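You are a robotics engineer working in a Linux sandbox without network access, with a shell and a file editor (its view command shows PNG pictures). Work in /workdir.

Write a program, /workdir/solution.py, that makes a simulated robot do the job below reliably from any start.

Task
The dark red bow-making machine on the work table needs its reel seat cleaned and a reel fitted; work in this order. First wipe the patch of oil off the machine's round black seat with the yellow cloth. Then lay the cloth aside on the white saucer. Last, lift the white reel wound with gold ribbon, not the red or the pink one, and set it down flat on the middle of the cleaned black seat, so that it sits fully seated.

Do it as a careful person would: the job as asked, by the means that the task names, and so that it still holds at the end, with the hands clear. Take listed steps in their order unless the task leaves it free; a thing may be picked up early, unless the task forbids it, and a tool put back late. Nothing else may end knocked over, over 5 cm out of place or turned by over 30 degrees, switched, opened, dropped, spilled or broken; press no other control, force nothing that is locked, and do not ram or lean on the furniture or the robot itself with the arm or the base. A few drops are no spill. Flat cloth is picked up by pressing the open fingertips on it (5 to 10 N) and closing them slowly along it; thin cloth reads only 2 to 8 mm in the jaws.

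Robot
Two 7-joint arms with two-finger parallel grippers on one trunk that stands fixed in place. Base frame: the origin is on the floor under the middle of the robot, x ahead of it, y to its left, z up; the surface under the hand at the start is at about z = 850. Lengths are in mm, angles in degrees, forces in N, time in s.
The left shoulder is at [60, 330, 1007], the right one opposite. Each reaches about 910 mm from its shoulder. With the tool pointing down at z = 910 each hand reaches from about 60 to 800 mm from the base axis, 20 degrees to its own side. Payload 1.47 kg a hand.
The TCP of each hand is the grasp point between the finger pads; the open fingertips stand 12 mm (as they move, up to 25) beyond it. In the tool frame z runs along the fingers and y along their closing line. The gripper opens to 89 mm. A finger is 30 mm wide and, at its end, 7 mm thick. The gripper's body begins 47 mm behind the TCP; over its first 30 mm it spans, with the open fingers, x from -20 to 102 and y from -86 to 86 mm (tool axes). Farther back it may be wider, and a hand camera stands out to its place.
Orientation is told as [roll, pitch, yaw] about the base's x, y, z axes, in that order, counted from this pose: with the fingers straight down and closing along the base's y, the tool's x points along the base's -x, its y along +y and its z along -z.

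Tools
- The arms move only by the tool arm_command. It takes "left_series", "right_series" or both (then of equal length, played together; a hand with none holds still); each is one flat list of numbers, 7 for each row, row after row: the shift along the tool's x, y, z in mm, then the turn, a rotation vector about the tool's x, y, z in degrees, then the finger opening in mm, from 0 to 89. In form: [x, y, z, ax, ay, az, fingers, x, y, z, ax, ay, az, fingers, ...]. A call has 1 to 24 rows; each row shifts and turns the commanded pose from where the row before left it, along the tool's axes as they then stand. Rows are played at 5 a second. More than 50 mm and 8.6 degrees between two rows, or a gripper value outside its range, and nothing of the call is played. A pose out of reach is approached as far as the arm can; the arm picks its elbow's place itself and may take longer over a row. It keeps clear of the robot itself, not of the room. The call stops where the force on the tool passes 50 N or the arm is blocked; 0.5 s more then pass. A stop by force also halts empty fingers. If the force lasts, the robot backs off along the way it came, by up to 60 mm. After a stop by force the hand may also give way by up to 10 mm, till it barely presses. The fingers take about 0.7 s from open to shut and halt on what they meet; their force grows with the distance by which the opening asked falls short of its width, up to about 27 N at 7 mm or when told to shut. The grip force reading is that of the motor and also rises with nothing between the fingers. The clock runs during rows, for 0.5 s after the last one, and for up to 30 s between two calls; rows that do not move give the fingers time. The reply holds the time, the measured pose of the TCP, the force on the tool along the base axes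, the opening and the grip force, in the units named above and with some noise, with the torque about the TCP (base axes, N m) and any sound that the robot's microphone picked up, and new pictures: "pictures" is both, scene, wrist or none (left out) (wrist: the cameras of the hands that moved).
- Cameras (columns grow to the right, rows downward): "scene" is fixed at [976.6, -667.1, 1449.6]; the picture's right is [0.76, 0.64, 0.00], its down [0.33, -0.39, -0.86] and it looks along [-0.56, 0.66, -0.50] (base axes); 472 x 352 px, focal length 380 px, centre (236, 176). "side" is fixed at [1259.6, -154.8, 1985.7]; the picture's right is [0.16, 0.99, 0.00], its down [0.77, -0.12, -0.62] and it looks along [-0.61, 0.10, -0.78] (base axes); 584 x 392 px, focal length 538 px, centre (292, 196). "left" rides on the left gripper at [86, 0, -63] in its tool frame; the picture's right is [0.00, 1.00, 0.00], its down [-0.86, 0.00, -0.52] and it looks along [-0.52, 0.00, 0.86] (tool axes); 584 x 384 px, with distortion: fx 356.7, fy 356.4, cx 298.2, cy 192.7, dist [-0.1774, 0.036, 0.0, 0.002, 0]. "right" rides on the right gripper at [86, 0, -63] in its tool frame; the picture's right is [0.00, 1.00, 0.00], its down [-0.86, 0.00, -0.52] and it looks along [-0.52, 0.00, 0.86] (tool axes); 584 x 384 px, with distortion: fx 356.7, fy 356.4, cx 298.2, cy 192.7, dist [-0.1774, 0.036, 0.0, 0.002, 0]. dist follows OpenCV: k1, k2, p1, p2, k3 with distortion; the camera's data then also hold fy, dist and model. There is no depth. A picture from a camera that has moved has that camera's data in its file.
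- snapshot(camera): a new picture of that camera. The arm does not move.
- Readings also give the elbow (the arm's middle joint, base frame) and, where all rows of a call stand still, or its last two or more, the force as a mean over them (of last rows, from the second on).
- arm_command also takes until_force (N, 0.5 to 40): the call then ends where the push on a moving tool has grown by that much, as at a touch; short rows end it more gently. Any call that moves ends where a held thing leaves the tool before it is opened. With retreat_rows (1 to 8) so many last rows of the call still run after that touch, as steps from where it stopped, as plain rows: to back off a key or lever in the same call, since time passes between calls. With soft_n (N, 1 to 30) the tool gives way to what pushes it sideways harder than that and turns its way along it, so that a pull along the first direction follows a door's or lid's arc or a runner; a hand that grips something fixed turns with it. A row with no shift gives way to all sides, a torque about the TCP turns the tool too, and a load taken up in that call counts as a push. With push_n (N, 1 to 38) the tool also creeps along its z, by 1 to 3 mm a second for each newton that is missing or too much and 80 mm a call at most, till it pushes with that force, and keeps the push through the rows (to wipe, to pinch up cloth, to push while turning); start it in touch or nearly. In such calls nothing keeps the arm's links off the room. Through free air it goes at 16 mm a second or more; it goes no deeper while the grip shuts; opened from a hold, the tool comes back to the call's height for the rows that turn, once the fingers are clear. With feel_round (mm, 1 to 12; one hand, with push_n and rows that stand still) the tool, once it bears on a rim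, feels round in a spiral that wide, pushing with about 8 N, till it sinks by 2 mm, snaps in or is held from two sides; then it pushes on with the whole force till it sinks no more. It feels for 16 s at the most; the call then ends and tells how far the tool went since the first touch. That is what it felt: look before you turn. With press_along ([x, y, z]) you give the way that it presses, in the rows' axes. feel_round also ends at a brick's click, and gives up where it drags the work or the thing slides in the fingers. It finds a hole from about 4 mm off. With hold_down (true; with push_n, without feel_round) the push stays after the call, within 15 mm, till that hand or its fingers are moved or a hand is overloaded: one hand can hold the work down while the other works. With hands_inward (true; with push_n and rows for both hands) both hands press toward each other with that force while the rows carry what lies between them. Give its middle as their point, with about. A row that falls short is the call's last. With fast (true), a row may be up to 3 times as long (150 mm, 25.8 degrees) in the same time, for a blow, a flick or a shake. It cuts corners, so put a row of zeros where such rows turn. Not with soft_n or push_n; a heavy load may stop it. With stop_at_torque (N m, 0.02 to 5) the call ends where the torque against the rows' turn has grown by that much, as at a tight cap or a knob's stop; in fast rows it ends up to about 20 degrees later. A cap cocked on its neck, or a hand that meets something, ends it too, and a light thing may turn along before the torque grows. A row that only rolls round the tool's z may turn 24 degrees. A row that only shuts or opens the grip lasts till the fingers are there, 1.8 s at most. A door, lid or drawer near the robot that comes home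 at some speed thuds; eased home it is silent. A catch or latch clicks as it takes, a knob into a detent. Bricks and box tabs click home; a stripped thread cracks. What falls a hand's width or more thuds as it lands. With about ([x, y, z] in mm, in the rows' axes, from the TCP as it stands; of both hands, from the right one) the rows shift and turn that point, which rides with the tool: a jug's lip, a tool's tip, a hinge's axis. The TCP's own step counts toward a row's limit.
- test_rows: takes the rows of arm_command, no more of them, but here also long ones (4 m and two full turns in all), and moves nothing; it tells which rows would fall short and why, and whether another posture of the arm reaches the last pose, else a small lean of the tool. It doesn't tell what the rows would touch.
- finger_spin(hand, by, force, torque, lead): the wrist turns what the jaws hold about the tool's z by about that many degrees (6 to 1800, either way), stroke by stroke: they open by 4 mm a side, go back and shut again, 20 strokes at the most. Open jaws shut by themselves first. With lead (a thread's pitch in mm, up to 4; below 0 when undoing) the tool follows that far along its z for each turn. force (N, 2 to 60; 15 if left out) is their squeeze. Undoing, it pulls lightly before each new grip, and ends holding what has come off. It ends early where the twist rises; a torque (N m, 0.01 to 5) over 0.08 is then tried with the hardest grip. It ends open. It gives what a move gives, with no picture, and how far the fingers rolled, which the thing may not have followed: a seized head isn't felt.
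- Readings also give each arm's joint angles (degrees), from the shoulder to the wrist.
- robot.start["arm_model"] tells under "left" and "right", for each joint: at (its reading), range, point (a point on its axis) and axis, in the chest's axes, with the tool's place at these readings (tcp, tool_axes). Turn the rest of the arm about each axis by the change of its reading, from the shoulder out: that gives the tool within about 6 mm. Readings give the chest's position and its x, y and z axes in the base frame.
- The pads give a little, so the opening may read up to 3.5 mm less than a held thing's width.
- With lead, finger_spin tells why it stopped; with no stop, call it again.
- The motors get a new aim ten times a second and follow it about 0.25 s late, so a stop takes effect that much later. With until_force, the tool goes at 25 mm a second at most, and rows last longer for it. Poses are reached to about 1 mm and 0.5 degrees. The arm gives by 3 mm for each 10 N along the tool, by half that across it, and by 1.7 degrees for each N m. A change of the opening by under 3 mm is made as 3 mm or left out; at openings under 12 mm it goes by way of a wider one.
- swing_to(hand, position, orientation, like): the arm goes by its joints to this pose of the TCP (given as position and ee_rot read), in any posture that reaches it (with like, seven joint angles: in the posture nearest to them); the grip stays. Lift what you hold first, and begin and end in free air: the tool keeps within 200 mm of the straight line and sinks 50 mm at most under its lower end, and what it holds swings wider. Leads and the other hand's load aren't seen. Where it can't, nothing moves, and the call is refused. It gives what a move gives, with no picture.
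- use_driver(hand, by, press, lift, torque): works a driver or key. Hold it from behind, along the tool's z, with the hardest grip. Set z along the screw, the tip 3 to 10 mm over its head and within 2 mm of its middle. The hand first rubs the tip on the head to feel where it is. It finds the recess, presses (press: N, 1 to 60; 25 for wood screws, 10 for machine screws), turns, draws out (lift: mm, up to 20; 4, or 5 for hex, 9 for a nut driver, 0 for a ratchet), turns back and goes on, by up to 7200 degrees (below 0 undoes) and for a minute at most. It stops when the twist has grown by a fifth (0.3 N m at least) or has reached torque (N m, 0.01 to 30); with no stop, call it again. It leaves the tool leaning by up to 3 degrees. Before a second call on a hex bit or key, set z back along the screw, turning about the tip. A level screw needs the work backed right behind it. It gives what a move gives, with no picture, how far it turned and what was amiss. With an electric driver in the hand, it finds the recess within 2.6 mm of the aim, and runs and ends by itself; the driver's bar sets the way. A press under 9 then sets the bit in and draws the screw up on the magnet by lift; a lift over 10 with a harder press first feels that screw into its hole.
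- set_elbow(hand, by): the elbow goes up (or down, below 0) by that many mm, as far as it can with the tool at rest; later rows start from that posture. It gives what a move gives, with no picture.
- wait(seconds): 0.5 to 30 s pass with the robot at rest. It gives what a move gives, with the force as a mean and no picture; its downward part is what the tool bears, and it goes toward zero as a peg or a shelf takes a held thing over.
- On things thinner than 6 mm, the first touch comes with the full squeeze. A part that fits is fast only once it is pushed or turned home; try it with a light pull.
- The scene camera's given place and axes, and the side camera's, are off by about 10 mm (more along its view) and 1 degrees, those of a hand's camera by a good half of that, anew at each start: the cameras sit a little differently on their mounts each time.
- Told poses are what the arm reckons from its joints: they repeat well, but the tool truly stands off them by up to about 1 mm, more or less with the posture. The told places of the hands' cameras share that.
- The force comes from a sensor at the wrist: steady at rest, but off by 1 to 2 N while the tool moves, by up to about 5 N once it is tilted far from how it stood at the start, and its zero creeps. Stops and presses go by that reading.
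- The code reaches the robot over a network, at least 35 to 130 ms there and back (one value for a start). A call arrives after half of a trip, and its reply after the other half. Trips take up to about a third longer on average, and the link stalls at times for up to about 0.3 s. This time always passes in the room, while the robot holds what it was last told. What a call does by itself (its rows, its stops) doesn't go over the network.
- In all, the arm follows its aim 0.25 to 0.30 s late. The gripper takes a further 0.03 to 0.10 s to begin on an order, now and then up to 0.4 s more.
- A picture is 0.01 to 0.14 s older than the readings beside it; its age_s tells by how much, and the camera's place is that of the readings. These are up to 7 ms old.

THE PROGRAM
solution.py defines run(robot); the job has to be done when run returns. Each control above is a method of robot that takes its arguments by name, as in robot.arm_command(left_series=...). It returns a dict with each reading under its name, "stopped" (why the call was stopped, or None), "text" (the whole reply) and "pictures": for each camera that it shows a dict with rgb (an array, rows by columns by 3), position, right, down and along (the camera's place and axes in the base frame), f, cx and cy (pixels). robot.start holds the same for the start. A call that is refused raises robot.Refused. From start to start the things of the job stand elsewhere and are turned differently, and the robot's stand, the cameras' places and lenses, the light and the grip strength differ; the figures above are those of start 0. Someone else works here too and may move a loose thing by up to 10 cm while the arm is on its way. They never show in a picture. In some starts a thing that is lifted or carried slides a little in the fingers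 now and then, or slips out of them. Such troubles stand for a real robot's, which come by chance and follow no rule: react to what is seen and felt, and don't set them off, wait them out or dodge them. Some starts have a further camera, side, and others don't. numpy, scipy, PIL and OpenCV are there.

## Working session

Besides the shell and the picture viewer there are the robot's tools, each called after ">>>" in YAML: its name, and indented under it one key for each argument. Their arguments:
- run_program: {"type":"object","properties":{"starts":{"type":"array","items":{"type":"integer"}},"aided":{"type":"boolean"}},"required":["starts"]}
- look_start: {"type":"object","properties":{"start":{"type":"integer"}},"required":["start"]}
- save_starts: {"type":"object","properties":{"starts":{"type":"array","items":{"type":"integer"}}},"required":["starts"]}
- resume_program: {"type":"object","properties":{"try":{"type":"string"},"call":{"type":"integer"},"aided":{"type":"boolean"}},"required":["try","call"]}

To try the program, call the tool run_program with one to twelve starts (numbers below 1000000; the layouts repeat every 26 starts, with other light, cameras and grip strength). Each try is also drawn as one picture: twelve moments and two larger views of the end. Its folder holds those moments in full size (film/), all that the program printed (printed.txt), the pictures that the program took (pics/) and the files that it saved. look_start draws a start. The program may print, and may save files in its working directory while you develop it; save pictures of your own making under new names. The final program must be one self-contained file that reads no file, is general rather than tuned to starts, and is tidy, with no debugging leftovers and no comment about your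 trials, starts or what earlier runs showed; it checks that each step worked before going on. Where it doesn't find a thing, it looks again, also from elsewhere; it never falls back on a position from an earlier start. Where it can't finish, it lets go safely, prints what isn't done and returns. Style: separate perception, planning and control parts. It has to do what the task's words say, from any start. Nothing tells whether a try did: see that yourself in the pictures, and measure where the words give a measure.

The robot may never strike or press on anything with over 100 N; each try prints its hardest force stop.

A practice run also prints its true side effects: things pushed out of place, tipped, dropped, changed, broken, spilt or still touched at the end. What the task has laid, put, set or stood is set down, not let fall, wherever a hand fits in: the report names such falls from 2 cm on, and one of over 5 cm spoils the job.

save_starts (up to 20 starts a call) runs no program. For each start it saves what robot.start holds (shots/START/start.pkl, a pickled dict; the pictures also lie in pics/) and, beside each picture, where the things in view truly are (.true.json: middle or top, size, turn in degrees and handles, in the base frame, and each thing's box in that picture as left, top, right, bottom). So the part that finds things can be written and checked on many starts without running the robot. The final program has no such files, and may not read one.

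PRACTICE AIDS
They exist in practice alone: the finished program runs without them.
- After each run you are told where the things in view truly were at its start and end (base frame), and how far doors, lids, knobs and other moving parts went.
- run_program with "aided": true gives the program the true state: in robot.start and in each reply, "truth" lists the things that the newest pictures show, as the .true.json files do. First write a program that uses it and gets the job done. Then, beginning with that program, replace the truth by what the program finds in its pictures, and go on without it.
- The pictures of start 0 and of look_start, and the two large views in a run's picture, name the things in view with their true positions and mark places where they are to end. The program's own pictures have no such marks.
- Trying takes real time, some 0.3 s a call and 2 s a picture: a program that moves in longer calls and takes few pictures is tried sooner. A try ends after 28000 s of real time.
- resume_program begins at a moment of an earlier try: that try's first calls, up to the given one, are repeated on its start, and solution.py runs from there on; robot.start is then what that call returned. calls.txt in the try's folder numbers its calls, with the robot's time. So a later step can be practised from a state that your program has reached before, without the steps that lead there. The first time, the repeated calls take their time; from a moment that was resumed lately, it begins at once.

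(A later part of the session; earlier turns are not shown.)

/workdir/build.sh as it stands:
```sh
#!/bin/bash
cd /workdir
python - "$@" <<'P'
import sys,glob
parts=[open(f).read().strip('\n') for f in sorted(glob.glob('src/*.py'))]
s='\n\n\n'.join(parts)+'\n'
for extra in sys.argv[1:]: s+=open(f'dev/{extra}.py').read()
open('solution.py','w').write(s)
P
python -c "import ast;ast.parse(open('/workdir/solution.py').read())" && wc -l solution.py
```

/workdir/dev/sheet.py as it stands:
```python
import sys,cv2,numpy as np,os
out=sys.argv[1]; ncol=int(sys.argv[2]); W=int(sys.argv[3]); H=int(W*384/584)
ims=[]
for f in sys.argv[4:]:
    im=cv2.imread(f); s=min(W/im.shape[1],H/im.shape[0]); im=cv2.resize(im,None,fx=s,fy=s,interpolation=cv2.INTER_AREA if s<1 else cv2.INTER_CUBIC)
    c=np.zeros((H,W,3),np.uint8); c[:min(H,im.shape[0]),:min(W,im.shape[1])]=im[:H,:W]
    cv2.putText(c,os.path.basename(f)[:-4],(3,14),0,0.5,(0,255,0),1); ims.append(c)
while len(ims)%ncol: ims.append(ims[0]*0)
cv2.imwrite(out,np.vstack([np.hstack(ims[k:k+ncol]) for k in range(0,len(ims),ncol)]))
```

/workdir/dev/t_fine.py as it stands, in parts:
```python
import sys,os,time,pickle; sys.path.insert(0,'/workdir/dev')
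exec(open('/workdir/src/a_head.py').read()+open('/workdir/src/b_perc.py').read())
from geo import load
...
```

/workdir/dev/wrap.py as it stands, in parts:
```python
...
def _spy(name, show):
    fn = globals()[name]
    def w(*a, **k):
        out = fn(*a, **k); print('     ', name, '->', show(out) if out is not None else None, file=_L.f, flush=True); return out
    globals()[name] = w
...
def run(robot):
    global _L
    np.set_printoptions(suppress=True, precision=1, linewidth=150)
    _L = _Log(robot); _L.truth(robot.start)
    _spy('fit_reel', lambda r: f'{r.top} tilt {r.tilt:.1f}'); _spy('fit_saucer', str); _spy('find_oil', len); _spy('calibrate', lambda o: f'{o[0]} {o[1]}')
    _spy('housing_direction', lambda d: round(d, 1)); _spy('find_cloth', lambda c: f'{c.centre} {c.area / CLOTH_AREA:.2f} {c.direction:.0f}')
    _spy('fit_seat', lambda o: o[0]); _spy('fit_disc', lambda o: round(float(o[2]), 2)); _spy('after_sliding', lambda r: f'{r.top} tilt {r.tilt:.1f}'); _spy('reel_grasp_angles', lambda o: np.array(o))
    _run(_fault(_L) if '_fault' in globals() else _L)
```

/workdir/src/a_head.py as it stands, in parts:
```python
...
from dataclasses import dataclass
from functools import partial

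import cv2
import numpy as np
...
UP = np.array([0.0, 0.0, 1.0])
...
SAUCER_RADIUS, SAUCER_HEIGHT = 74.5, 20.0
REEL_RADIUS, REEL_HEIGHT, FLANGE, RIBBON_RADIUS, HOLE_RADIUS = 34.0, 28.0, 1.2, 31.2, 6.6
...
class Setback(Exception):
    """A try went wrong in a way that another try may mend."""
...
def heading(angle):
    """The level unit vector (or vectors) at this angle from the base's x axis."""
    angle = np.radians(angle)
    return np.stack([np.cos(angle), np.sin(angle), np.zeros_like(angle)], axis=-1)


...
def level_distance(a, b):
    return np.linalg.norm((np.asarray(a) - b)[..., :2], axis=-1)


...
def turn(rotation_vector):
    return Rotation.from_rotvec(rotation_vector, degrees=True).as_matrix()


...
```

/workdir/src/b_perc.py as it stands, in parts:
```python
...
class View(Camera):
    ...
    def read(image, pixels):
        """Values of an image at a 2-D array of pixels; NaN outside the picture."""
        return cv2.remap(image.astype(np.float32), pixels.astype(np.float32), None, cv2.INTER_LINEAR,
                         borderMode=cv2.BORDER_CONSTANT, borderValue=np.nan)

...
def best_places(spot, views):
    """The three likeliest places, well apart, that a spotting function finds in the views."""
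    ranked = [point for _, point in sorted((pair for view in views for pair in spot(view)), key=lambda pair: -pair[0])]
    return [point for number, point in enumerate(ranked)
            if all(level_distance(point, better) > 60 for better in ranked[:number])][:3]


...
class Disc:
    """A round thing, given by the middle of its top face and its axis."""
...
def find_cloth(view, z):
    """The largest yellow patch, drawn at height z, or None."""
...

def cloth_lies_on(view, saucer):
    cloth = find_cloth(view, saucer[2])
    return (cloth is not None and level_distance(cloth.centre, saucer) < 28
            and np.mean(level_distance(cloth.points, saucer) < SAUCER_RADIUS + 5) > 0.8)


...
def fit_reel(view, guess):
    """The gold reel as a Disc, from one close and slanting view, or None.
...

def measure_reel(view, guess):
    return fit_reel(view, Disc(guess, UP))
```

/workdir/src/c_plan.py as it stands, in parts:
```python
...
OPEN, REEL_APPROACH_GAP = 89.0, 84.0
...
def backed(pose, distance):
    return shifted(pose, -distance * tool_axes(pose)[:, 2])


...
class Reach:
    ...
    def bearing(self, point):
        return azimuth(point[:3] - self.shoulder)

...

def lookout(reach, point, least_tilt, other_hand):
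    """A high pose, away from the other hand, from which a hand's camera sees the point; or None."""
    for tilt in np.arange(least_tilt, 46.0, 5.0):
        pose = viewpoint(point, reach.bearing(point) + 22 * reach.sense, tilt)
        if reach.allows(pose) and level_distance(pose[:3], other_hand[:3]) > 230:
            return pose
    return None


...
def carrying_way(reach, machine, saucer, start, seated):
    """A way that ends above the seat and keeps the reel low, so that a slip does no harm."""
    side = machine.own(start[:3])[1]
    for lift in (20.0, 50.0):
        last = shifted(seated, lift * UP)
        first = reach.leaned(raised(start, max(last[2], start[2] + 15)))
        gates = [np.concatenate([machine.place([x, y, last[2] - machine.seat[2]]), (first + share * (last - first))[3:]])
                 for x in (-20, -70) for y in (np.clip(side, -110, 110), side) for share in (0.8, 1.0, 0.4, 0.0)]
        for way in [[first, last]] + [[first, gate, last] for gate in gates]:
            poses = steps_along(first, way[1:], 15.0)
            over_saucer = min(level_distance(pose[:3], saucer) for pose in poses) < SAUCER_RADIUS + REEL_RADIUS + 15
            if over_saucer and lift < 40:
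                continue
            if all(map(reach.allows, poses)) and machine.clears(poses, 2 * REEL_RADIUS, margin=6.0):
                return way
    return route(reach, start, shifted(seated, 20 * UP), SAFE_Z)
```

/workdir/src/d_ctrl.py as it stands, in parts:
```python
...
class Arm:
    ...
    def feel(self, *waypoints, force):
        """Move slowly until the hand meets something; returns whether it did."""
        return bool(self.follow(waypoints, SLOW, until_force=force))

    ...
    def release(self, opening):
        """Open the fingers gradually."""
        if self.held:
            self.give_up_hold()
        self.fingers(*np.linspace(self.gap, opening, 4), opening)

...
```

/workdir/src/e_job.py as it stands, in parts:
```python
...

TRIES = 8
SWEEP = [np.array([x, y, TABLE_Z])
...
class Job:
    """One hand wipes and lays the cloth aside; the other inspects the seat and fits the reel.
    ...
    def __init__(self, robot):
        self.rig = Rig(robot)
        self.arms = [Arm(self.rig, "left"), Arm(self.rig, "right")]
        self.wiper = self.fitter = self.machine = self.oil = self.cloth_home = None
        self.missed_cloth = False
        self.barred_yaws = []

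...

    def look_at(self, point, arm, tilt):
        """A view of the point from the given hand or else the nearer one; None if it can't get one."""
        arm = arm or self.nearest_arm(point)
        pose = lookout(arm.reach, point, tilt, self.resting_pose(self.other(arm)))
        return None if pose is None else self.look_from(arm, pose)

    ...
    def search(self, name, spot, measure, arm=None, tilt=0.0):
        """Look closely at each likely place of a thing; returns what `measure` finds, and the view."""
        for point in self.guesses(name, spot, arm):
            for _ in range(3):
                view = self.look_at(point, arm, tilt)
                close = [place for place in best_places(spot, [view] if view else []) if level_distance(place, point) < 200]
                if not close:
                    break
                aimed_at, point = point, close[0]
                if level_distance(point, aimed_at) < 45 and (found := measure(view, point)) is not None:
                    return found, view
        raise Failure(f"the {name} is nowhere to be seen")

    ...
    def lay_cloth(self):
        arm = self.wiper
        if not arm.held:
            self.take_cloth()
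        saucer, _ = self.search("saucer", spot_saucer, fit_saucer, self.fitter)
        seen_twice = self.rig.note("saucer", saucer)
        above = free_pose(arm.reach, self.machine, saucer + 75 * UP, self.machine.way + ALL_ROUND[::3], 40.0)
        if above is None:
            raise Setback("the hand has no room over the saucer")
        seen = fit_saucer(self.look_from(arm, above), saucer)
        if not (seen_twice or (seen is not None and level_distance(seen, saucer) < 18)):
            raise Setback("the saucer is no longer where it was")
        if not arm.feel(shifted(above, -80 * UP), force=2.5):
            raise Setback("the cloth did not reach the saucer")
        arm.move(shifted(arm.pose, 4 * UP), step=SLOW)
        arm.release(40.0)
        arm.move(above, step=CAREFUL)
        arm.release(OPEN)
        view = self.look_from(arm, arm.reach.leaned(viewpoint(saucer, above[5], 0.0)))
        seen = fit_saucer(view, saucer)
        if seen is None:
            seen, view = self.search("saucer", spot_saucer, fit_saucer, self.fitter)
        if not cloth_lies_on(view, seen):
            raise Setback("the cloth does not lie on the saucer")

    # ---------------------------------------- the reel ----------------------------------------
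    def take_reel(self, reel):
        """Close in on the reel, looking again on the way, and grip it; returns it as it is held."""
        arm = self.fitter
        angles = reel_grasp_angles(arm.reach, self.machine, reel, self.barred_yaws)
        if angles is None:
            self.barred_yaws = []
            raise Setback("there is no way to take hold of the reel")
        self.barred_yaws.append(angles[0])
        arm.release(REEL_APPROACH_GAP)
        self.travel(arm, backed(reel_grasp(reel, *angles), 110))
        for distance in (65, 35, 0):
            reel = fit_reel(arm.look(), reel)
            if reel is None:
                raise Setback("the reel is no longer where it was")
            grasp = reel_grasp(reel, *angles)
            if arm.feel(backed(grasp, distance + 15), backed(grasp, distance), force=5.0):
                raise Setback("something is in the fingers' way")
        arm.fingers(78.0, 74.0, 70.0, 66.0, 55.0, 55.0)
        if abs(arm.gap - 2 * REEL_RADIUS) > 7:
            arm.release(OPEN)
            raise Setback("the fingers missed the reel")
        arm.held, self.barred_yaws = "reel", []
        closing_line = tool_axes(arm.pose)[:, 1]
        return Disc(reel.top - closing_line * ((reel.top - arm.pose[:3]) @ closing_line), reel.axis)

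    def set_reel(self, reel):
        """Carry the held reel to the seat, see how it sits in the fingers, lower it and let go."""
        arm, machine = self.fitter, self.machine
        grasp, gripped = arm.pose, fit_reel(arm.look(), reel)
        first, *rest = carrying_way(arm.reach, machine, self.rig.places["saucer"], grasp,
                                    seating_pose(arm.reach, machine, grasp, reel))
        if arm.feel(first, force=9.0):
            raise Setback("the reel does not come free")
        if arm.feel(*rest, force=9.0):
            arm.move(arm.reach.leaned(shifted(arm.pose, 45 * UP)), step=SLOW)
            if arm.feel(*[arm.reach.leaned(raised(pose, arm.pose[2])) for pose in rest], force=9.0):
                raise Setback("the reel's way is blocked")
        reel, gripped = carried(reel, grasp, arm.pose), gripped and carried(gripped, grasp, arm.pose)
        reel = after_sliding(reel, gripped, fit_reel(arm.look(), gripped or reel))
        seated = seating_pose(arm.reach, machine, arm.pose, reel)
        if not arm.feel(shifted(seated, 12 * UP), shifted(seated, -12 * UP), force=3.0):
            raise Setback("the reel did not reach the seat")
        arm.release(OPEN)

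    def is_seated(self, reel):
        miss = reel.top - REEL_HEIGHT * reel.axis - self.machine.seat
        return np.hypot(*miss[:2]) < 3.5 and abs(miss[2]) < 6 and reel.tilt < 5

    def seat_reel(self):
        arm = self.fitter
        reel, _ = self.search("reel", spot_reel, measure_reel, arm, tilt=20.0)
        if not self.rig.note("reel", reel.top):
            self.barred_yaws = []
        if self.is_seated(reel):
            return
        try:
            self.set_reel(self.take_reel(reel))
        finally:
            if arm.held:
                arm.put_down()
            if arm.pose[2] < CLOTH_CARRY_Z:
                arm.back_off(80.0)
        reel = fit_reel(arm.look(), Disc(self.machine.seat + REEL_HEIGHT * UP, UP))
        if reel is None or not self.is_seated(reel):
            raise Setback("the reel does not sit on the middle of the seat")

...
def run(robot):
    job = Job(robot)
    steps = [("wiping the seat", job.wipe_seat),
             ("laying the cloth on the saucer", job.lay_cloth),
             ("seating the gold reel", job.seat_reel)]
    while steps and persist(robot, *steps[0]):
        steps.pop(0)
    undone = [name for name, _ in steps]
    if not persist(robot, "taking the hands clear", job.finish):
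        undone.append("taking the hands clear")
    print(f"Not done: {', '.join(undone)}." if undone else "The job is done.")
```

>>> run_program:
  starts: [13,8,7,12,5]
  aided: true

```text
start 13: the program ran to its end; ended at 285 s after 118 calls; force stops 0; side effects: none; picture: runs/011_start13/film.png
truly, at the start (base frame, mm): polishing cloth middle [443.0, -312.0, 851.0], its own corners [[347.0, -227.0, 852.0], [356.0, -403.0, 851.0], [534.0, -395.0, 851.0], [524.0, -218.0, 851.0]], 100% lying open; saucer middle [596.0, -33.0, 860.0], turned 88.0 degrees; ribbon reel middle [780.0, 255.0, 886.0], turned -90.0 degrees; bow maker reel seat top [460.0, 205.0, 870.0], turned 90.0 degrees; tissue paper middle [480.0, -80.0, 850.0], its own corners [[380.0, 20.0, 850.0], [380.0, -180.0, 851.0], [580.0, -180.0, 850.0], [580.0, 20.0, 850.0]], 100% lying open; bow maker crank middle [440.0, 422.0, 989.0], turned to -0.0 degrees (shut 0.0, open 360.0); foam pad middle [620.0, -290.0, 858.0]; packing island bows drawer middle [448.0, 250.0, 723.0], slid to 0.0 (shut 0.0, open 320.0); foam pad middle [620.0, -370.0, 858.0]; display ring middle [375.0, -480.0, 855.0], turned -90.0 degrees; packing island cords drawer middle [448.0, -350.0, 723.0], slid to 0.0 (shut 0.0, open 320.0); display bangle middle [450.0, -485.0, 858.0], turned -90.0 degrees
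truly, at the end (base frame, mm): polishing cloth middle [605.0, -39.0, 872.0], its own corners [[546.0, -19.0, 864.0], [581.0, -91.0, 868.0], [610.0, -75.0, 861.0], [614.0, 26.0, 868.0]], 32% lying open; saucer middle [596.0, -33.0, 860.0], turned 88.0 degrees; ribbon reel middle [458.0, 206.0, 884.0], turned -10.0 degrees; bow maker reel seat top [460.0, 205.0, 870.0], turned 90.0 degrees; bow maker crank middle [440.0, 422.0, 989.0], turned to -0.0 degrees (shut 0.0, open 360.0); display ring middle [375.0, -480.0, 855.0], turned -90.0 degrees; display bangle middle [450.0, -485.0, 858.0], turned -90.0 degrees; wedding sweet middle [375.0, -560.0, 861.0], turned -90.0 degrees; wedding sweet middle [420.0, -560.0, 861.0], turned -90.0 degrees; trinket tray middle [420.0, -570.0, 862.0], turned -90.0 degrees; wedding sweet middle [465.0, -560.0, 861.0], turned -90.0 degrees; wedding sweet middle [375.0, -630.0, 861.0], turned -90.0 degrees; wedding sweet middle [420.0, -630.0, 861.0], turned -90.0 degrees; wedding sweet middle [465.0, -630.0, 861.0], turned -90.0 degrees; gift box lid middle [600.0, -570.0, 888.0], turned 90.0 degrees; watch cushion middle [620.0, -460.0, 863.0]
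truly, parts that move: bow maker crank turns from 0 (shut) to 360 (open) degrees: -0 at the start, -0 to -0 on the way, -0 at the end; packing island bows drawer slides from 0 (shut) to 320 (open) mm: 0 at the start, 0 to 0 on the way, 0 at the end; packing island cords drawer slides from 0 (shut) to 320 (open) mm: 0 at the start, 0 to 0 on the way, 0 at the end; ribbon winder reel table turns from 0 (shut) to 360 (open) degrees: -0 at the start, -0 to 0.1 on the way, 0.1 at the end; ribbon winder crank turns from 0 (shut) to 360 (open) degrees: 0 at the start, 0 to 0 on the way, 0 at the end
While wiping the seat: the cloth slipped out of the fingers.
While seating the gold reel: the reel slipped out of the fingers.
The job is done.

start 8: the program ran to its end; ended at 264 s after 121 calls; force stops 0; side effects: none; picture: runs/011_start8/film.png
truly, at the start (base frame, mm): polishing cloth middle [443.0, -412.0, 851.0], its own corners [[347.0, -327.0, 852.0], [356.0, -503.0, 851.0], [534.0, -495.0, 851.0], [524.0, -318.0, 851.0]], 100% lying open; saucer middle [465.0, -52.0, 860.0], turned -178.0 degrees; ribbon reel middle [780.0, 155.0, 886.0], turned -90.0 degrees; bow maker reel seat top [460.0, 105.0, 870.0], turned 90.0 degrees; bow maker crank middle [440.0, 322.0, 989.0], turned to -0.0 degrees (shut 0.0, open 360.0); tissue paper middle [480.0, -180.0, 850.0], its own corners [[380.0, -80.0, 850.0], [380.0, -280.0, 851.0], [580.0, -280.0, 850.0], [580.0, -80.0, 851.0]], 100% lying open; packing island bows drawer middle [448.0, 150.0, 723.0], slid to 0.0 (shut 0.0, open 320.0); foam pad middle [620.0, -390.0, 858.0]
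truly, at the end (base frame, mm): polishing cloth middle [469.0, -62.0, 872.0], its own corners [[467.0, -6.0, 861.0], [457.0, -84.0, 857.0], [500.0, -80.0, 857.0], [506.0, -44.0, 857.0]], 34% lying open; saucer middle [465.0, -52.0, 860.0], turned -178.0 degrees; ribbon reel middle [460.0, 103.0, 884.0], turned -11.0 degrees; bow maker reel seat top [460.0, 105.0, 870.0], turned 90.0 degrees; bow maker crank middle [440.0, 322.0, 989.0], turned to -0.0 degrees (shut 0.0, open 360.0); display ring middle [375.0, -580.0, 855.0], turned -90.0 degrees; display bangle middle [450.0, -585.0, 858.0], turned -90.0 degrees; wedding sweet middle [375.0, -660.0, 861.0], turned -90.0 degrees; wedding sweet middle [420.0, -660.0, 861.0], turned -90.0 degrees; wedding sweet middle [465.0, -660.0, 861.0], turned -90.0 degrees; trinket tray middle [420.0, -670.0, 862.0], turned -90.0 degrees; foam pad middle [620.0, -470.0, 858.0]; foam pad middle [620.0, -390.0, 858.0]; watch cushion middle [620.0, -560.0, 863.0]; wedding sweet middle [375.0, -730.0, 861.0], turned -90.0 degrees; tissue paper middle [480.0, -180.0, 850.0], its own corners [[380.0, -80.0, 850.0], [380.0, -280.0, 851.0], [580.0, -280.0, 850.0], [580.0, -80.0, 851.0]], 100% lying open
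truly, parts that move: bow maker crank turns from 0 (shut) to 360 (open) degrees: -0 at the start, -0 to -0 on the way, -0 at the end; packing island bows drawer slides from 0 (shut) to 320 (open) mm: 0 at the start, 0 to 0 on the way, 0 at the end; ribbon winder reel table turns from 0 (shut) to 360 (open) degrees: -0 at the start, -0 to 0.1 on the way, 0.1 at the end; packing island cords drawer slides from 0 (shut) to 320 (open) mm: 0 at the start, 0 to 0 on the way, 0 at the end; ribbon winder crank turns from 0 (shut) to 360 (open) degrees: 0 at the start, 0 to 0 on the way, 0 at the end
While wiping the seat: the cloth slipped out of the fingers.
While seating the gold reel: the reel slipped out of the fingers.
The job is done.

start 7: the program ran to its end; ended at 220 s after 110 calls; force stops 0; side effects: none; picture: runs/011_start7/film.png
truly, at the start (base frame, mm): polishing cloth middle [443.0, -312.0, 851.0], its own corners [[347.0, -227.0, 852.0], [356.0, -403.0, 851.0], [534.0, -395.0, 851.0], [524.0, -218.0, 851.0]], 100% lying open; saucer middle [566.0, 47.0, 860.0], turned -75.0 degrees; ribbon reel middle [780.0, 255.0, 886.0], turned -90.0 degrees; bow maker reel seat top [460.0, 205.0, 870.0], turned 90.0 degrees; tissue paper middle [480.0, -80.0, 850.0], its own corners [[380.0, 20.0, 850.0], [380.0, -180.0, 851.0], [580.0, -180.0, 850.0], [580.0, 20.0, 850.0]], 100% lying open; bow maker crank middle [440.0, 422.0, 989.0], turned to -0.0 degrees (shut 0.0, open 360.0); foam pad middle [620.0, -290.0, 858.0]
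truly, at the end (base frame, mm): polishing cloth middle [559.0, 54.0, 867.0], its own corners [[544.0, 76.0, 862.0], [509.0, 54.0, 865.0], [551.0, -11.0, 872.0], [539.0, 69.0, 862.0]], 28% lying open; saucer middle [566.0, 47.0, 860.0], turned -75.0 degrees; ribbon reel middle [461.0, 205.0, 884.0], turned -28.0 degrees; bow maker reel seat top [460.0, 205.0, 870.0], turned 90.0 degrees; bow maker crank middle [440.0, 422.0, 989.0], turned to -0.0 degrees (shut 0.0, open 360.0); display ring middle [375.0, -480.0, 855.0], turned -90.0 degrees; display bangle middle [450.0, -485.0, 858.0], turned -90.0 degrees; wedding sweet middle [375.0, -560.0, 861.0], turned -90.0 degrees; wedding sweet middle [420.0, -560.0, 861.0], turned -90.0 degrees; trinket tray middle [420.0, -570.0, 862.0], turned -90.0 degrees; wedding sweet middle [465.0, -560.0, 861.0], turned -90.0 degrees; wedding sweet middle [375.0, -630.0, 861.0], turned -90.0 degrees; wedding sweet middle [420.0, -630.0, 861.0], turned -90.0 degrees; wedding sweet middle [465.0, -630.0, 861.0], turned -90.0 degrees; gift box lid middle [600.0, -570.0, 888.0], turned 90.0 degrees; watch cushion middle [620.0, -460.0, 863.0]
truly, parts that move: bow maker crank turns from 0 (shut) to 360 (open) degrees: -0 at the start, -0 to -0 on the way, -0 at the end; packing island bows drawer slides from 0 (shut) to 320 (open) mm: 0 at the start, 0 to 0 on the way, 0 at the end; ribbon winder reel table turns from 0 (shut) to 360 (open) degrees: -0 at the start, -0 to 0.1 on the way, -0 at the end; packing island cords drawer slides from 0 (shut) to 320 (open) mm: 0 at the start, 0 to 0 on the way, 0 at the end; ribbon winder crank turns from 0 (shut) to 360 (open) degrees: 0 at the start, 0 to 0 on the way, 0 at the end
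While wiping the seat: the right hand was drill.
While seating the gold reel: the reel slipped out of the fingers.
The job is done.

start 12: the program ran to its end; ended at 365 s after 155 calls; force stops 0; side effects: none; picture: runs/011_start12/film.png
truly, at the start (base frame, mm): polishing cloth middle [443.0, -362.0, 851.0], its own corners [[347.0, -277.0, 852.0], [356.0, -453.0, 851.0], [534.0, -445.0, 851.0], [524.0, -268.0, 851.0]], 100% lying open; saucer middle [647.0, 102.0, 860.0], turned -92.0 degrees; ribbon reel middle [780.0, 205.0, 886.0], turned -90.0 degrees; bow maker reel seat top [460.0, 155.0, 870.0], turned 90.0 degrees; bow maker crank middle [440.0, 372.0, 989.0], turned to -0.0 degrees (shut 0.0, open 360.0); tissue paper middle [480.0, -130.0, 850.0], its own corners [[380.0, -30.0, 850.0], [380.0, -230.0, 851.0], [580.0, -230.0, 850.0], [580.0, -30.0, 851.0]], 100% lying open; packing island bows drawer middle [448.0, 200.0, 723.0], slid to 0.0 (shut 0.0, open 320.0); foam pad middle [620.0, -340.0, 858.0]; ribbon winder reel table middle [780.0, 205.0, 870.0], turned to -0.0 degrees (shut 0.0, open 360.0); ribbon winder crank middle [780.0, 418.0, 949.0], turned to 0.0 degrees (shut 0.0, open 360.0)
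truly, at the end (base frame, mm): polishing cloth middle [648.0, 117.0, 869.0], its own corners [[663.0, 161.0, 867.0], [624.0, 65.0, 857.0], [689.0, 54.0, 869.0], [643.0, 136.0, 857.0]], 26% lying open; saucer middle [647.0, 102.0, 860.0], turned -92.0 degrees; ribbon reel middle [460.0, 154.0, 884.0], turned -56.0 degrees; bow maker reel seat top [460.0, 155.0, 870.0], turned 90.0 degrees; bow maker crank middle [440.0, 372.0, 989.0], turned to -0.0 degrees (shut 0.0, open 360.0); display ring middle [375.0, -530.0, 855.0], turned -90.0 degrees; display bangle middle [450.0, -535.0, 858.0], turned -90.0 degrees; trinket tray middle [420.0, -620.0, 862.0], turned -90.0 degrees; foam pad middle [620.0, -420.0, 858.0]; watch cushion middle [620.0, -510.0, 863.0]; foam pad middle [620.0, -340.0, 858.0]; packing island cords drawer middle [448.0, -400.0, 723.0], slid to 0.0 (shut 0.0, open 320.0); tissue paper middle [480.0, -131.0, 850.0], its own corners [[380.0, -31.0, 850.0], [380.0, -231.0, 851.0], [580.0, -231.0, 850.0], [580.0, -31.0, 851.0]], 100% lying open
truly, parts that move: bow maker crank turns from 0 (shut) to 360 (open) degrees: -0 at the start, -0 to -0 on the way, -0 at the end; packing island bows drawer slides from 0 (shut) to 320 (open) mm: 0 at the start, 0 to 0 on the way, 0 at the end; ribbon winder reel table turns from 0 (shut) to 360 (open) degrees: -0 at the start, -0 to 0.6 on the way, 0.5 at the end; ribbon winder crank turns from 0 (shut) to 360 (open) degrees: 0 at the start, 0 to 0 on the way, 0 at the end; packing island cords drawer slides from 0 (shut) to 320 (open) mm: 0 at the start, 0 to 0 on the way, 0 at the end
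While wiping the seat: the cloth slipped out of the fingers.
While seating the gold reel: the reel slipped out of the fingers.
While seating the gold reel: the reel slipped out of the fingers.
While seating the gold reel: the reel slipped out of the fingers.
The job is done.

start 5: the program ran to its end; ended at 219 s after 109 calls; force stops 0; side effects: none; picture: runs/011_start5/film.png
truly, at the start (base frame, mm): polishing cloth middle [543.0, -412.0, 851.0], its own corners [[447.0, -327.0, 852.0], [456.0, -504.0, 851.0], [634.0, -495.0, 851.0], [624.0, -318.0, 851.0]], 100% lying open; saucer middle [685.0, -100.0, 860.0], turned -42.0 degrees; ribbon reel middle [880.0, 155.0, 886.0], turned -90.0 degrees; bow maker reel seat top [560.0, 105.0, 870.0], turned 90.0 degrees; bow maker crank middle [540.0, 322.0, 989.0], turned to -0.0 degrees (shut 0.0, open 360.0); tissue paper middle [580.0, -180.0, 850.0], its own corners [[480.0, -80.0, 850.0], [480.0, -280.0, 851.0], [680.0, -280.0, 850.0], [680.0, -80.0, 850.0]], 100% lying open
truly, at the end (base frame, mm): polishing cloth middle [692.0, -103.0, 869.0], its own corners [[708.0, -36.0, 869.0], [668.0, -160.0, 870.0], [745.0, -114.0, 867.0], [726.0, -72.0, 864.0]], 44% lying open; saucer middle [685.0, -100.0, 860.0], turned -42.0 degrees; ribbon reel middle [560.0, 105.0, 884.0], turned -2.0 degrees; bow maker reel seat top [560.0, 105.0, 870.0], turned 90.0 degrees; bow maker crank middle [540.0, 322.0, 989.0], turned to -0.0 degrees (shut 0.0, open 360.0); display ring middle [475.0, -580.0, 855.0], turned -90.0 degrees; display bangle middle [550.0, -585.0, 858.0], turned -90.0 degrees; wedding sweet middle [475.0, -660.0, 861.0], turned -90.0 degrees; wedding sweet middle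 [520.0, -660.0, 861.0], turned -90.0 degrees; trinket tray middle [520.0, -670.0, 862.0], turned -90.0 degrees; wedding sweet middle [565.0, -660.0, 861.0], turned -90.0 degrees; wedding sweet middle [475.0, -730.0, 861.0], turned -90.0 degrees; wedding sweet middle [520.0, -730.0, 861.0], turned -90.0 degrees; tissue paper middle [580.0, -180.0, 850.0], its own corners [[480.0, -80.0, 850.0], [480.0, -280.0, 851.0], [680.0, -280.0, 850.0], [680.0, -80.0, 850.0]], 100% lying open
truly, parts that move: bow maker crank turns from 0 (shut) to 360 (open) degrees: -0 at the start, -0 to -0 on the way, -0 at the end; packing island bows drawer slides from 0 (shut) to 320 (open) mm: 0 at the start, 0 to 0 on the way, 0 at the end; ribbon winder reel table turns from 0 (shut) to 360 (open) degrees: -0 at the start, -0.3 to -0 on the way, -0.1 at the end; ribbon winder crank turns from 0 (shut) to 360 (open) degrees: 0 at the start, 0 to 0 on the way, -0 at the end; packing island cords drawer slides from 0 (shut) to 320 (open) mm: 0 at the start, 0 to 0 on the way, 0 at the end
The job is done.
```

```bash
cd /workdir && grep -n "seat_reel\|truth ribbon\|fit_reel\|angles\|after_sl" runs/011_start12/log.txt | grep -v "SNAP\|fingers L\|release" | sed 's/seat_reel\///; s/stopped in row//' | cut -d: -f2- | cut -c1-125 | sed -n 10,62p; python - <<'E'
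import glob,subprocess
l=sorted(glob.glob('/workdir/runs/011_start12/pics/*_left.png'))
subprocess.run(['python','dev/sheet.py','v/s1.png','6','260']+l[-18:])
E
```

```text
96 255s take_reel/feel L [769 206 933] [-0 -15 4] F[0 -0 0] g84.4 q7 -143 
      fit_reel -> [781.7 206.8 898.8] tilt 0.5
98 258s take_reel/feel L [778 207 898] [-0 -15 4] F[0 -0 0] g84.4 q7 -142 
      fit_reel -> [781.9 207.3 898.9] tilt 0.5
101 263s set_reel/feel L [778 207 941] [-1 -16 4] F[1 -1 0] g57.2 q7 -145  9 (left hand): the held thing left the tool; the c
102 265s back_off/move L [757 206 1018] [-1 -15 4] F[0 -0 0] g55.3 q7 -146 
103 267s search/look_at/move L [670 184 1065] [-0 -20 12] F[0 -1 0] g55.3 q7 -130 
      fit_reel -> [782.3 207.5 898.6] tilt 0.3
      reel_grasp_angles -> [ 4.4 15. ]
106 272s take_reel/move L [750 206 1005] [0 -15 5] F[1 -1 0] g84.1 q7 -144 
      fit_reel -> [782.2 207.4 898.9] tilt 0.3
108 275s take_reel/feel L [763 207 962] [-0 -15 4] F[0 -1 0] g84.1 q7 -144 
      fit_reel -> [781.9 207.3 898.7] tilt 0.2
110 278s take_reel/feel L [769 206 932] [0 -15 5] F[1 -1 0] g84.1 q7 -142 
      fit_reel -> [782.  207.8 898.7] tilt 0.5
112 280s take_reel/feel L [778 207 899] [-0 -15 4] F[1 -1 0] g84.1 q7 -142 
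      fit_reel -> [781.9 208.2 899.1] tilt 0.5
115 286s set_reel/feel L [777 207 948] [-0 -15 4] F[0 -1 0] g55.3 q7 -145  12 (left hand): the held thing left the tool; the 
116 288s back_off/move L [756 206 1026] [-0 -16 4] F[1 -1 0] g55.3 q7 -146 
117 290s search/look_at/move L [670 184 1064] [0 -20 12] F[0 -1 0] g55.3 q7 -129 
      fit_reel -> [781.5 209.5 898.7] tilt 0.4
      reel_grasp_angles -> [ 4.5 15. ]
120 294s take_reel/move L [749 207 1005] [0 -15 5] F[1 -0 0] g84.1 q7 -144 
      fit_reel -> [781.3 209.4 898.9] tilt 0.3
122 298s take_reel/feel L [761 208 962] [-0 -15 4] F[1 -0 0] g84.1 q7 -144 
      fit_reel -> [781.3 209.5 898.8] tilt 0.3
124 300s take_reel/feel L [768 209 932] [-0 -15 5] F[1 -1 0] g84.1 q7 -142 
      fit_reel -> [781.5 209.7 898.7] tilt 0.5
126 304s take_reel/feel L [778 210 899] [-0 -15 4] F[0 -1 0] g84.1 q7 -142 
      fit_reel -> [781.5 210.4 898.9] tilt 0.5
129 309s set_reel/feel L [778 210 948] [-0 -15 4] F[0 -1 -0] g67.1 q7 -145 
130 314s set_reel/feel L [661 188 947] [-0 -15 36] F[1 -1 -0] g67.1 q7 -101 
131 316s set_reel/feel L [647 186 948] [-0 -15 40] F[1 -1 -0] g67.1 q7 -96 
132 317s set_reel/feel L [647 186 948] [-0 -15 40] F[1 -1 0] g85.1 q7 -96 
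133 319s set_reel/feel L [647 186 948] [-0 -15 40] F[1 -1 0] g55.3 q7 -96 
134 321s back_off/move L [630 172 1025] [-0 -15 40] F[1 -1 0] g55.3 q7 -99 
135 324s search/look_at/move L [538 170 1065] [-0 -20 8] F[1 -1 0] g55.3 q7 -127 
      truth ribbon reel [647. 195. 877.] 25
      fit_reel -> [649.2 202.4 887.8] tilt 24.5
      reel_grasp_angles -> [85.8 15. ]
138 331s take_reel/move L [642 217 998] [-4 9 86] F[1 -0 0] g84.4 q7 -71 
      fit_reel -> [647.6 202.8 887.9] tilt 24.4
140 334s take_reel/feel L [644 210 953] [-4 9 86] F[1 -1 0] g84.4 q7 -69 
      fit_reel -> [647.3 202.8 888.1] tilt 24.3
142 336s take_reel/feel L [644 204 924] [-4 9 86] F[1 -1 0] g84.4 q7 -68 
      fit_reel -> [646.9 202.6 888.1] tilt 24.3
144 339s take_reel/feel L [646 199 890] [-4 9 86] F[1 -0 0] g84.4 q7 -67 
      fit_reel -> [646.6 203.3 888. ] tilt 24.1
147 345s set_reel/feel L [647 198 947] [-4 9 86] F[1 -0 -0] g66.8 q7 -68 
148 351s set_reel/feel L [532 170 948] [-2 -6 89] F[1 -0 -0] g66.8 q7 -57 
149 355s set_reel/feel L [461 152 948] [-0 -15 91] F[0 -1 -0] g66.8 q7 -52 
      truth ribbon reel [460. 154. 934.] 1
      fit_reel -> [460.9 156.  947.5] tilt 0.2
```

View /workdir/v/s1.png

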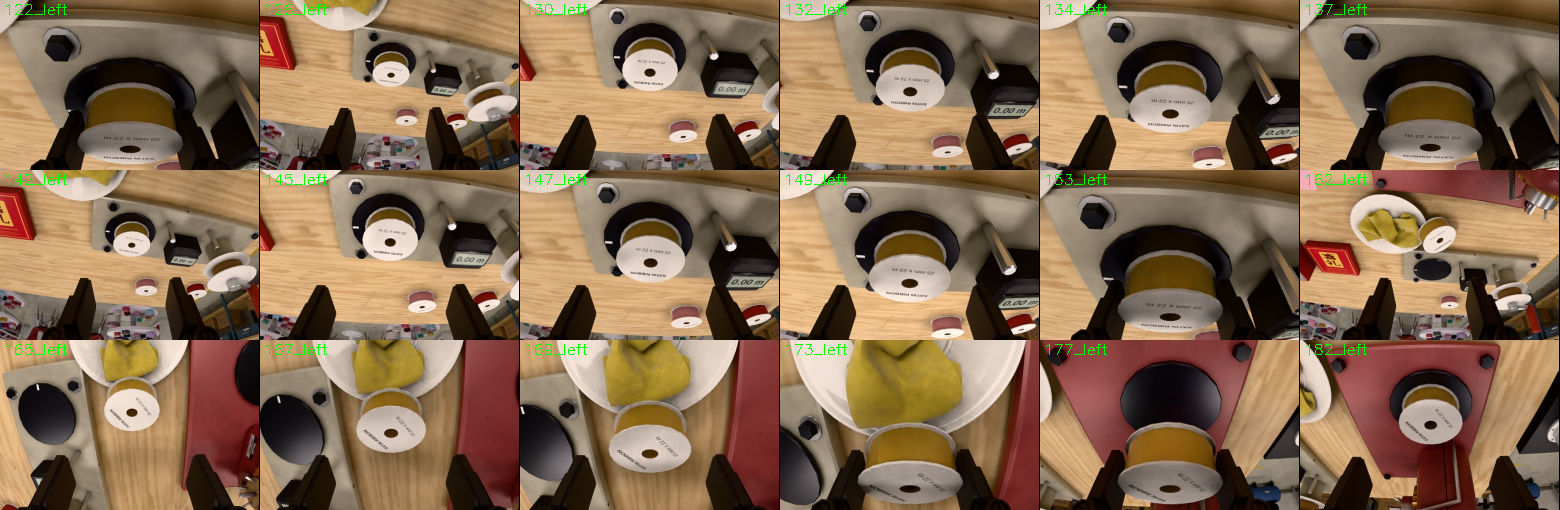

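```bash
cd /workdir && python - <<'E'
def sub(p,pairs):
    s=open(p).read()
    for a,b in pairs:
        assert a in s,(p,a)
        s=s.replace(a,b)
    open(p,'w').write(s)
sub('src/a_head.py',[("from functools import partial\n","from functools import partial\nfrom itertools import product\n")])
sub('src/b_perc.py',[('''def measure_reel(view, guess):
    return fit_reel(view, Disc(guess, UP))
''','''def measure_reel(view, guess):
    """The gold reel near a place, lying flat or leaning on something; or None."""
    axes = [UP] + [turn(25 * heading(way)) @ UP for way in (0.0, 90.0, 180.0, 270.0)]
    return next(filter(None, (fit_reel(view, Disc(guess, axis)) for axis in axes)), None)
'''),('''def cloth_lies_on(view, saucer):
    cloth = find_cloth(view, saucer[2])
    return (cloth is not None and level_distance(cloth.centre, saucer) < 28
            and np.mean(level_distance(cloth.points, saucer) < SAUCER_RADIUS + 5) > 0.8)
''','''def cloth_share_on(view, saucer):
    """How much of the cloth lies on the saucer; nothing if it is far off the middle."""
    cloth = find_cloth(view, saucer[2])
    if cloth is None or level_distance(cloth.centre, saucer) > 40:
        return 0.0
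    return float(np.mean(level_distance(cloth.points, saucer) < SAUCER_RADIUS + 3))
''')])
sub('src/c_plan.py',[("def lookout(reach, point, least_tilt, other_hand):","def lookout(reach, point, least_tilt, aside, other_hand):"),
("reach.bearing(point) + 22 * reach.sense","reach.bearing(point) + aside * reach.sense"),
("    for lift in (20.0, 50.0):\n","    for lift, margin in product((20.0, 50.0), (14.0, 6.0)):\n"),("2 * REEL_RADIUS, margin=6.0)","2 * REEL_RADIUS, margin)")])
sub('src/e_job.py',[("TRIES = 8","TRIES = 12"),
("    def look_at(self, point, arm, tilt):","    def look_at(self, point, arm, tilt, aside=22.0):"),
("lookout(arm.reach, point, tilt, self","lookout(arm.reach, point, tilt, aside, self"),
('''            for _ in range(3):
                view = self.look_at(point, arm, tilt)
                close = [place for place in best_places(spot, [view] if view else []) if level_distance(place, point) < 200]
                if not close:
                    break
''','''            for aside in (22.0, 35.0, 80.0):
                view = self.look_at(point, arm, tilt, aside)
                close = [place for place in best_places(spot, [view] if view else []) if level_distance(place, point) < 200]
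                if not close:
                    continue
'''),
("        self.missed_cloth = False\n","        self.missed_cloth = self.reel_set_down = False\n"),
('''        if not cloth_lies_on(view, seen):
            raise Setback("the cloth does not lie on the saucer")
''','''        if cloth_share_on(view, seen) < 0.82:
            raise Setback("the cloth does not lie on the saucer")

    def check_cloth(self):
        """See that the cloth still lies on the saucer, and lay it again if not."""
        saucer, view = self.search("saucer", spot_saucer, fit_saucer, self.fitter)
        if self.wiper.held or cloth_share_on(view, saucer) < 0.55:
            self.lay_cloth()
'''),
('''            if arm.feel(backed(grasp, distance + 15), backed(grasp, distance), force=5.0):
                raise''','''            touched = arm.feel(backed(grasp, distance + 15), backed(grasp, distance), force=5.0)
            if touched and np.linalg.norm((arm.pose - grasp)[:3]) > 6:
                raise'''),
('''        arm.held, self.barred_yaws = "reel", []
''','''        arm.held, self.barred_yaws, self.reel_set_down = "reel", [], False
'''),
('''            raise Setback("the reel did not reach the seat")
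        arm.release(OPEN)
''','''            raise Setback("the reel did not reach the seat")
        arm.release(OPEN)
        self.reel_set_down = True
'''),
("        if self.is_seated(reel):\n            return","        if self.reel_set_down and self.is_seated(reel):\n            return"),
('''             ("seating the gold reel", job.seat_reel)]''','''             ("seating the gold reel", job.seat_reel),
             ("checking the cloth", job.check_cloth)]''')])
sub('dev/wrap.py',[("_spy('fit_seat', lambda o: o[0]);","_spy('fit_seat', lambda o: o[0]); _spy('cloth_share_on', lambda o: round(o, 2));")])
E
cat > dev/moved.py <<'E'


# ---- dev: pretend each thing was moved after it had been measured ----
_search = Job.search; _done = set()
def _bad(self, name, *a, **k):
    found, view = _search(self, name, *a, **k)
    if name not in _done:
        _done.add(name); big = self.rig.readings['time_s'] >= 0 and self.machine is not None and self.machine.seat[1] > 180
        f = 1.0 if big else 0.4
        if name == 'cloth': found.points = found.points + f * np.array([60, 40, 0])
        if name == 'saucer': found = found + f * np.array([-30, -70, 0])
        if name == 'reel': found.top = found.top + f * np.array([-50, -60, 0])
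    return found, view
Job.search = _bad
E
./build.sh wrap moved; python - <<'E'
import glob,re,collections
S=collections.defaultdict(list)
for f in glob.glob('/workdir/runs/011_*/log.txt'):
    L=open(f).read().split('\n')
    for a,b in zip(L,L[1:]):
        if 'fit_disc' in a and 'fit_disc' not in b: S[b.split()[0]].append((float(a.split()[-1]),'None' in b))
for k,v in S.items(): print(k,len(v),sorted(v)[:8])
E
```

```text
1219 solution.py
fit_seat 35 [(1.0, False), (1.0, False), (1.0, False), (1.0, False), (1.0, False), (1.0, False), (1.0, False), (1.0, False)]
fit_saucer 15 [(0.57, False), (0.68, False), (0.71, False), (0.74, False), (0.78, False), (0.82, False), (0.83, False), (0.83, False)]
fit_reel 65 [(0.91, False), (0.91, False), (0.92, False), (0.95, False), (0.95, False), (0.97, False), (0.97, False), (0.98, False)]
```

>>> run_program:
  starts: [9,16]
  aided: true

```text
start 9: the program ran to its end; ended at 240 s after 114 calls; force stops 0; side effects: none; picture: runs/012_start9/film.png
truly, at the start (base frame, mm): polishing cloth middle [443.0, -312.0, 851.0], its own corners [[347.0, -227.0, 852.0], [356.0, -403.0, 851.0], [534.0, -395.0, 851.0], [524.0, -218.0, 851.0]], 100% lying open; saucer middle [546.0, 32.0, 860.0], turned 69.0 degrees; ribbon reel middle [780.0, 255.0, 886.0], turned -90.0 degrees; bow maker reel seat top [460.0, 205.0, 870.0], turned 90.0 degrees; bow maker crank middle [440.0, 422.0, 989.0], turned to -0.0 degrees (shut 0.0, open 360.0); tissue paper middle [480.0, -80.0, 850.0], its own corners [[380.0, 20.0, 850.0], [380.0, -180.0, 851.0], [580.0, -180.0, 850.0], [580.0, 20.0, 850.0]], 100% lying open; foam pad middle [620.0, -290.0, 858.0]
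truly, at the end (base frame, mm): polishing cloth middle [544.0, 35.0, 868.0], its own corners [[512.0, 86.0, 867.0], [546.0, -42.0, 873.0], [580.0, -34.0, 872.0], [584.0, 104.0, 871.0]], 38% lying open; saucer middle [546.0, 32.0, 860.0], turned 69.0 degrees; ribbon reel middle [460.0, 205.0, 884.0], turned -10.0 degrees; bow maker reel seat top [460.0, 205.0, 870.0], turned 90.0 degrees; bow maker crank middle [440.0, 422.0, 989.0], turned to -0.0 degrees (shut 0.0, open 360.0); display ring middle [375.0, -480.0, 855.0], turned -90.0 degrees; display bangle middle [450.0, -485.0, 858.0], turned -90.0 degrees; wedding sweet middle [375.0, -560.0, 861.0], turned -90.0 degrees; wedding sweet middle [420.0, -560.0, 861.0], turned -90.0 degrees; trinket tray middle [420.0, -570.0, 862.0], turned -90.0 degrees; wedding sweet middle [465.0, -560.0, 861.0], turned -90.0 degrees; wedding sweet middle [375.0, -630.0, 861.0], turned -90.0 degrees; wedding sweet middle [420.0, -630.0, 861.0], turned -90.0 degrees; wedding sweet middle [465.0, -630.0, 861.0], turned -90.0 degrees; gift box lid middle [600.0, -570.0, 888.0], turned 90.0 degrees; watch cushion middle [620.0, -460.0, 863.0]
truly, parts that move: bow maker crank turns from 0 (shut) to 360 (open) degrees: -0 at the start, -0 to -0 on the way, -0 at the end; packing island bows drawer slides from 0 (shut) to 320 (open) mm: 0 at the start, 0 to 0 on the way, 0 at the end; ribbon winder reel table turns from 0 (shut) to 360 (open) degrees: -0 at the start, -0.1 to 8.4 on the way, 8.4 at the end; packing island cords drawer slides from 0 (shut) to 320 (open) mm: 0 at the start, 0 to 0 on the way, 0 at the end; ribbon winder crank turns from 0 (shut) to 360 (open) degrees: 0 at the start, 0 to 0 on the way, -0 at the end
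While wiping the seat: the cloth is no longer where it was.
While laying the cloth on the saucer: the saucer is no longer where it was.
While seating the gold reel: the reel is no longer where it was.
The job is done.

start 16: the program ran to its end; ended at 230 s after 107 calls; force stops 0; side effects: none; picture: runs/012_start16/film.png
truly, at the start (base frame, mm): polishing cloth middle [443.0, -412.0, 851.0], its own corners [[347.0, -327.0, 852.0], [356.0, -503.0, 851.0], [534.0, -495.0, 851.0], [524.0, -318.0, 851.0]], 100% lying open; saucer middle [498.0, -51.0, 860.0], turned -98.0 degrees; ribbon reel middle [780.0, 155.0, 886.0], turned -90.0 degrees; bow maker reel seat top [460.0, 105.0, 870.0], turned 90.0 degrees; bow maker crank middle [440.0, 322.0, 989.0], turned to -0.0 degrees (shut 0.0, open 360.0); tissue paper middle [480.0, -180.0, 850.0], its own corners [[380.0, -80.0, 850.0], [380.0, -280.0, 851.0], [580.0, -280.0, 850.0], [580.0, -80.0, 851.0]], 100% lying open; packing island bows drawer middle [448.0, 150.0, 723.0], slid to 0.0 (shut 0.0, open 320.0); ribbon winder crank middle [780.0, 368.0, 949.0], turned to 0.0 degrees (shut 0.0, open 360.0); ribbon winder reel table middle [780.0, 155.0, 870.0], turned to -0.0 degrees (shut 0.0, open 360.0)
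truly, at the end (base frame, mm): polishing cloth middle [495.0, -59.0, 870.0], its own corners [[439.0, -26.0, 868.0], [495.0, -122.0, 871.0], [543.0, -123.0, 880.0], [511.0, -28.0, 857.0]], 39% lying open; saucer middle [498.0, -51.0, 860.0], turned -98.0 degrees; ribbon reel middle [461.0, 103.0, 884.0], turned -1.0 degrees; bow maker reel seat top [460.0, 105.0, 870.0], turned 90.0 degrees; bow maker crank middle [440.0, 322.0, 989.0], turned to -0.0 degrees (shut 0.0, open 360.0); display ring middle [375.0, -580.0, 855.0], turned -90.0 degrees; display bangle middle [450.0, -585.0, 858.0], turned -90.0 degrees; wedding sweet middle [375.0, -660.0, 861.0], turned -90.0 degrees; wedding sweet middle [420.0, -660.0, 861.0], turned -90.0 degrees; wedding sweet middle [465.0, -660.0, 861.0], turned -90.0 degrees; trinket tray middle [420.0, -670.0, 862.0], turned -90.0 degrees; foam pad middle [620.0, -470.0, 858.0]; foam pad middle [620.0, -390.0, 858.0]; watch cushion middle [620.0, -560.0, 863.0]; wedding sweet middle [375.0, -730.0, 861.0], turned -90.0 degrees; wedding sweet middle [420.0, -730.0, 861.0], turned -90.0 degrees
truly, parts that move: bow maker crank turns from 0 (shut) to 360 (open) degrees: -0 at the start, -0 to -0 on the way, -0 at the end; packing island bows drawer slides from 0 (shut) to 320 (open) mm: 0 at the start, 0 to 0 on the way, 0 at the end; ribbon winder crank turns from 0 (shut) to 360 (open) degrees: 0 at the start, 0 to 0 on the way, 0 at the end; ribbon winder reel table turns from 0 (shut) to 360 (open) degrees: -0 at the start, -0.1 to -0 on the way, -0.1 at the end; packing island cords drawer slides from 0 (shut) to 320 (open) mm: 0 at the start, 0 to 0 on the way, 0 at the end
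While wiping the seat: the cloth is no longer where it was.
While laying the cloth on the saucer: the saucer is no longer where it was.
While seating the gold reel: the reel is no longer where it was.
The job is done.
```

```bash
cd /workdir && ls runs | tail -4 && grep "seat_reel\|truth ribbon\|fit_reel\|angles\|after_sl\|share_on" runs/012_start9/log.txt | grep -v "SNAP" | sed 's/seat_reel\///; s/stopped in row//' | cut -c1-120 | sed -n 1,45p; grep -h "share_on" runs/012_start16/log.txt
```

```text
011_start7
011_start8
012_start16
012_start9
      truth ribbon reel [780. 255. 886.] 0
      cloth_share_on -> 0.91
81 178s _bad/search/guesses/withdraw/move R [369 -439 1150] [-0 0 90] F[0 0 0] g88.3 q7 76 
84 182s _bad/search/look_at/move L [701 240 1064] [-0 -20 17] F[0 1 1] g88.7 q7 -165 
      fit_reel -> [781.  256.4 898.8] tilt 0.3
      reel_grasp_angles -> [ 2.7 15. ]
86 184s take_reel/release/fingers L [701 240 1064] [-0 -20 17] F[0 1 1] g84.0 q7 -165 
87 187s take_reel/move L [699 195 1006] [0 -15 3] F[0 0 1] g84.0 q7 -175 
      fit_reel -> None
89 189s _bad/search/look_at/move L [646 180 1065] [0 -20 10] F[1 1 2] g84.0 q7 -157 
91 191s _bad/search/look_at/move L [705 215 1065] [0 -20 29] F[0 1 2] g84.0 q7 -147 
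      fit_reel -> [780.6 256.4 899.2] tilt 0.3
      reel_grasp_angles -> [ 8.2 15. ]
93 194s take_reel/release/fingers L [705 215 1065] [0 -20 29] F[0 1 2] g84.0 q7 -147 
94 196s take_reel/move L [749 251 1006] [0 -15 8] F[0 0 1] g84.0 q7 -175 
      fit_reel -> [780.9 256.2 899. ] tilt 0.2
96 199s take_reel/feel L [760 254 961] [0 -15 8] F[0 1 1] g84.0 q7 -176 
      fit_reel -> [780.9 255.8 899.2] tilt 0.2
98 202s take_reel/feel L [768 254 933] [1 -15 8] F[0 0 1] g84.0 q7 -175 
      fit_reel -> [781.  255.9 899.3] tilt 0.4
100 205s take_reel/feel L [777 256 899] [-0 -16 8] F[0 1 1] g84.0 q7 -176 
101 207s take_reel/fingers L [777 255 900] [-0 -16 8] F[0 1 1] g67.3 q7 -176 
      fit_reel -> [781.3 255.8 899.5] tilt 0.5
103 210s set_reel/feel L [777 256 918] [-0 -16 8] F[0 1 3] g66.9 q7 -176 
104 216s set_reel/feel L [664 217 917] [0 -16 44] F[1 0 1] g66.9 q7 -130 
105 221s set_reel/feel L [551 189 916] [-0 -16 76] F[0 1 1] g66.9 q7 -89 
106 226s set_reel/feel L [460 202 916] [-0 -15 90] F[0 0 1] g66.9 q7 -52 
      truth ribbon reel [460. 205. 884.] 0
      fit_reel -> None
      after_sliding -> [460.  206.1 916.1] tilt 0.2
108 227s set_reel/feel L [460 202 916] [-0 -15 90] F[0 0 2] g66.9 q7 -52  2 (left hand): the force on the tool changed b
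109 229s set_reel/release/fingers L [460 202 916] [-0 -15 90] F[-0 0 2] g88.7 q7 -52 
110 231s back_off/move L [459 181 994] [-0 -15 90] F[0 0 1] g88.7 q7 -50 
      fit_reel -> [460.4 206.5 897.6] tilt 0.2
      cloth_share_on -> 0.93
      cloth_share_on -> 0.97
      cloth_share_on -> 0.95
```

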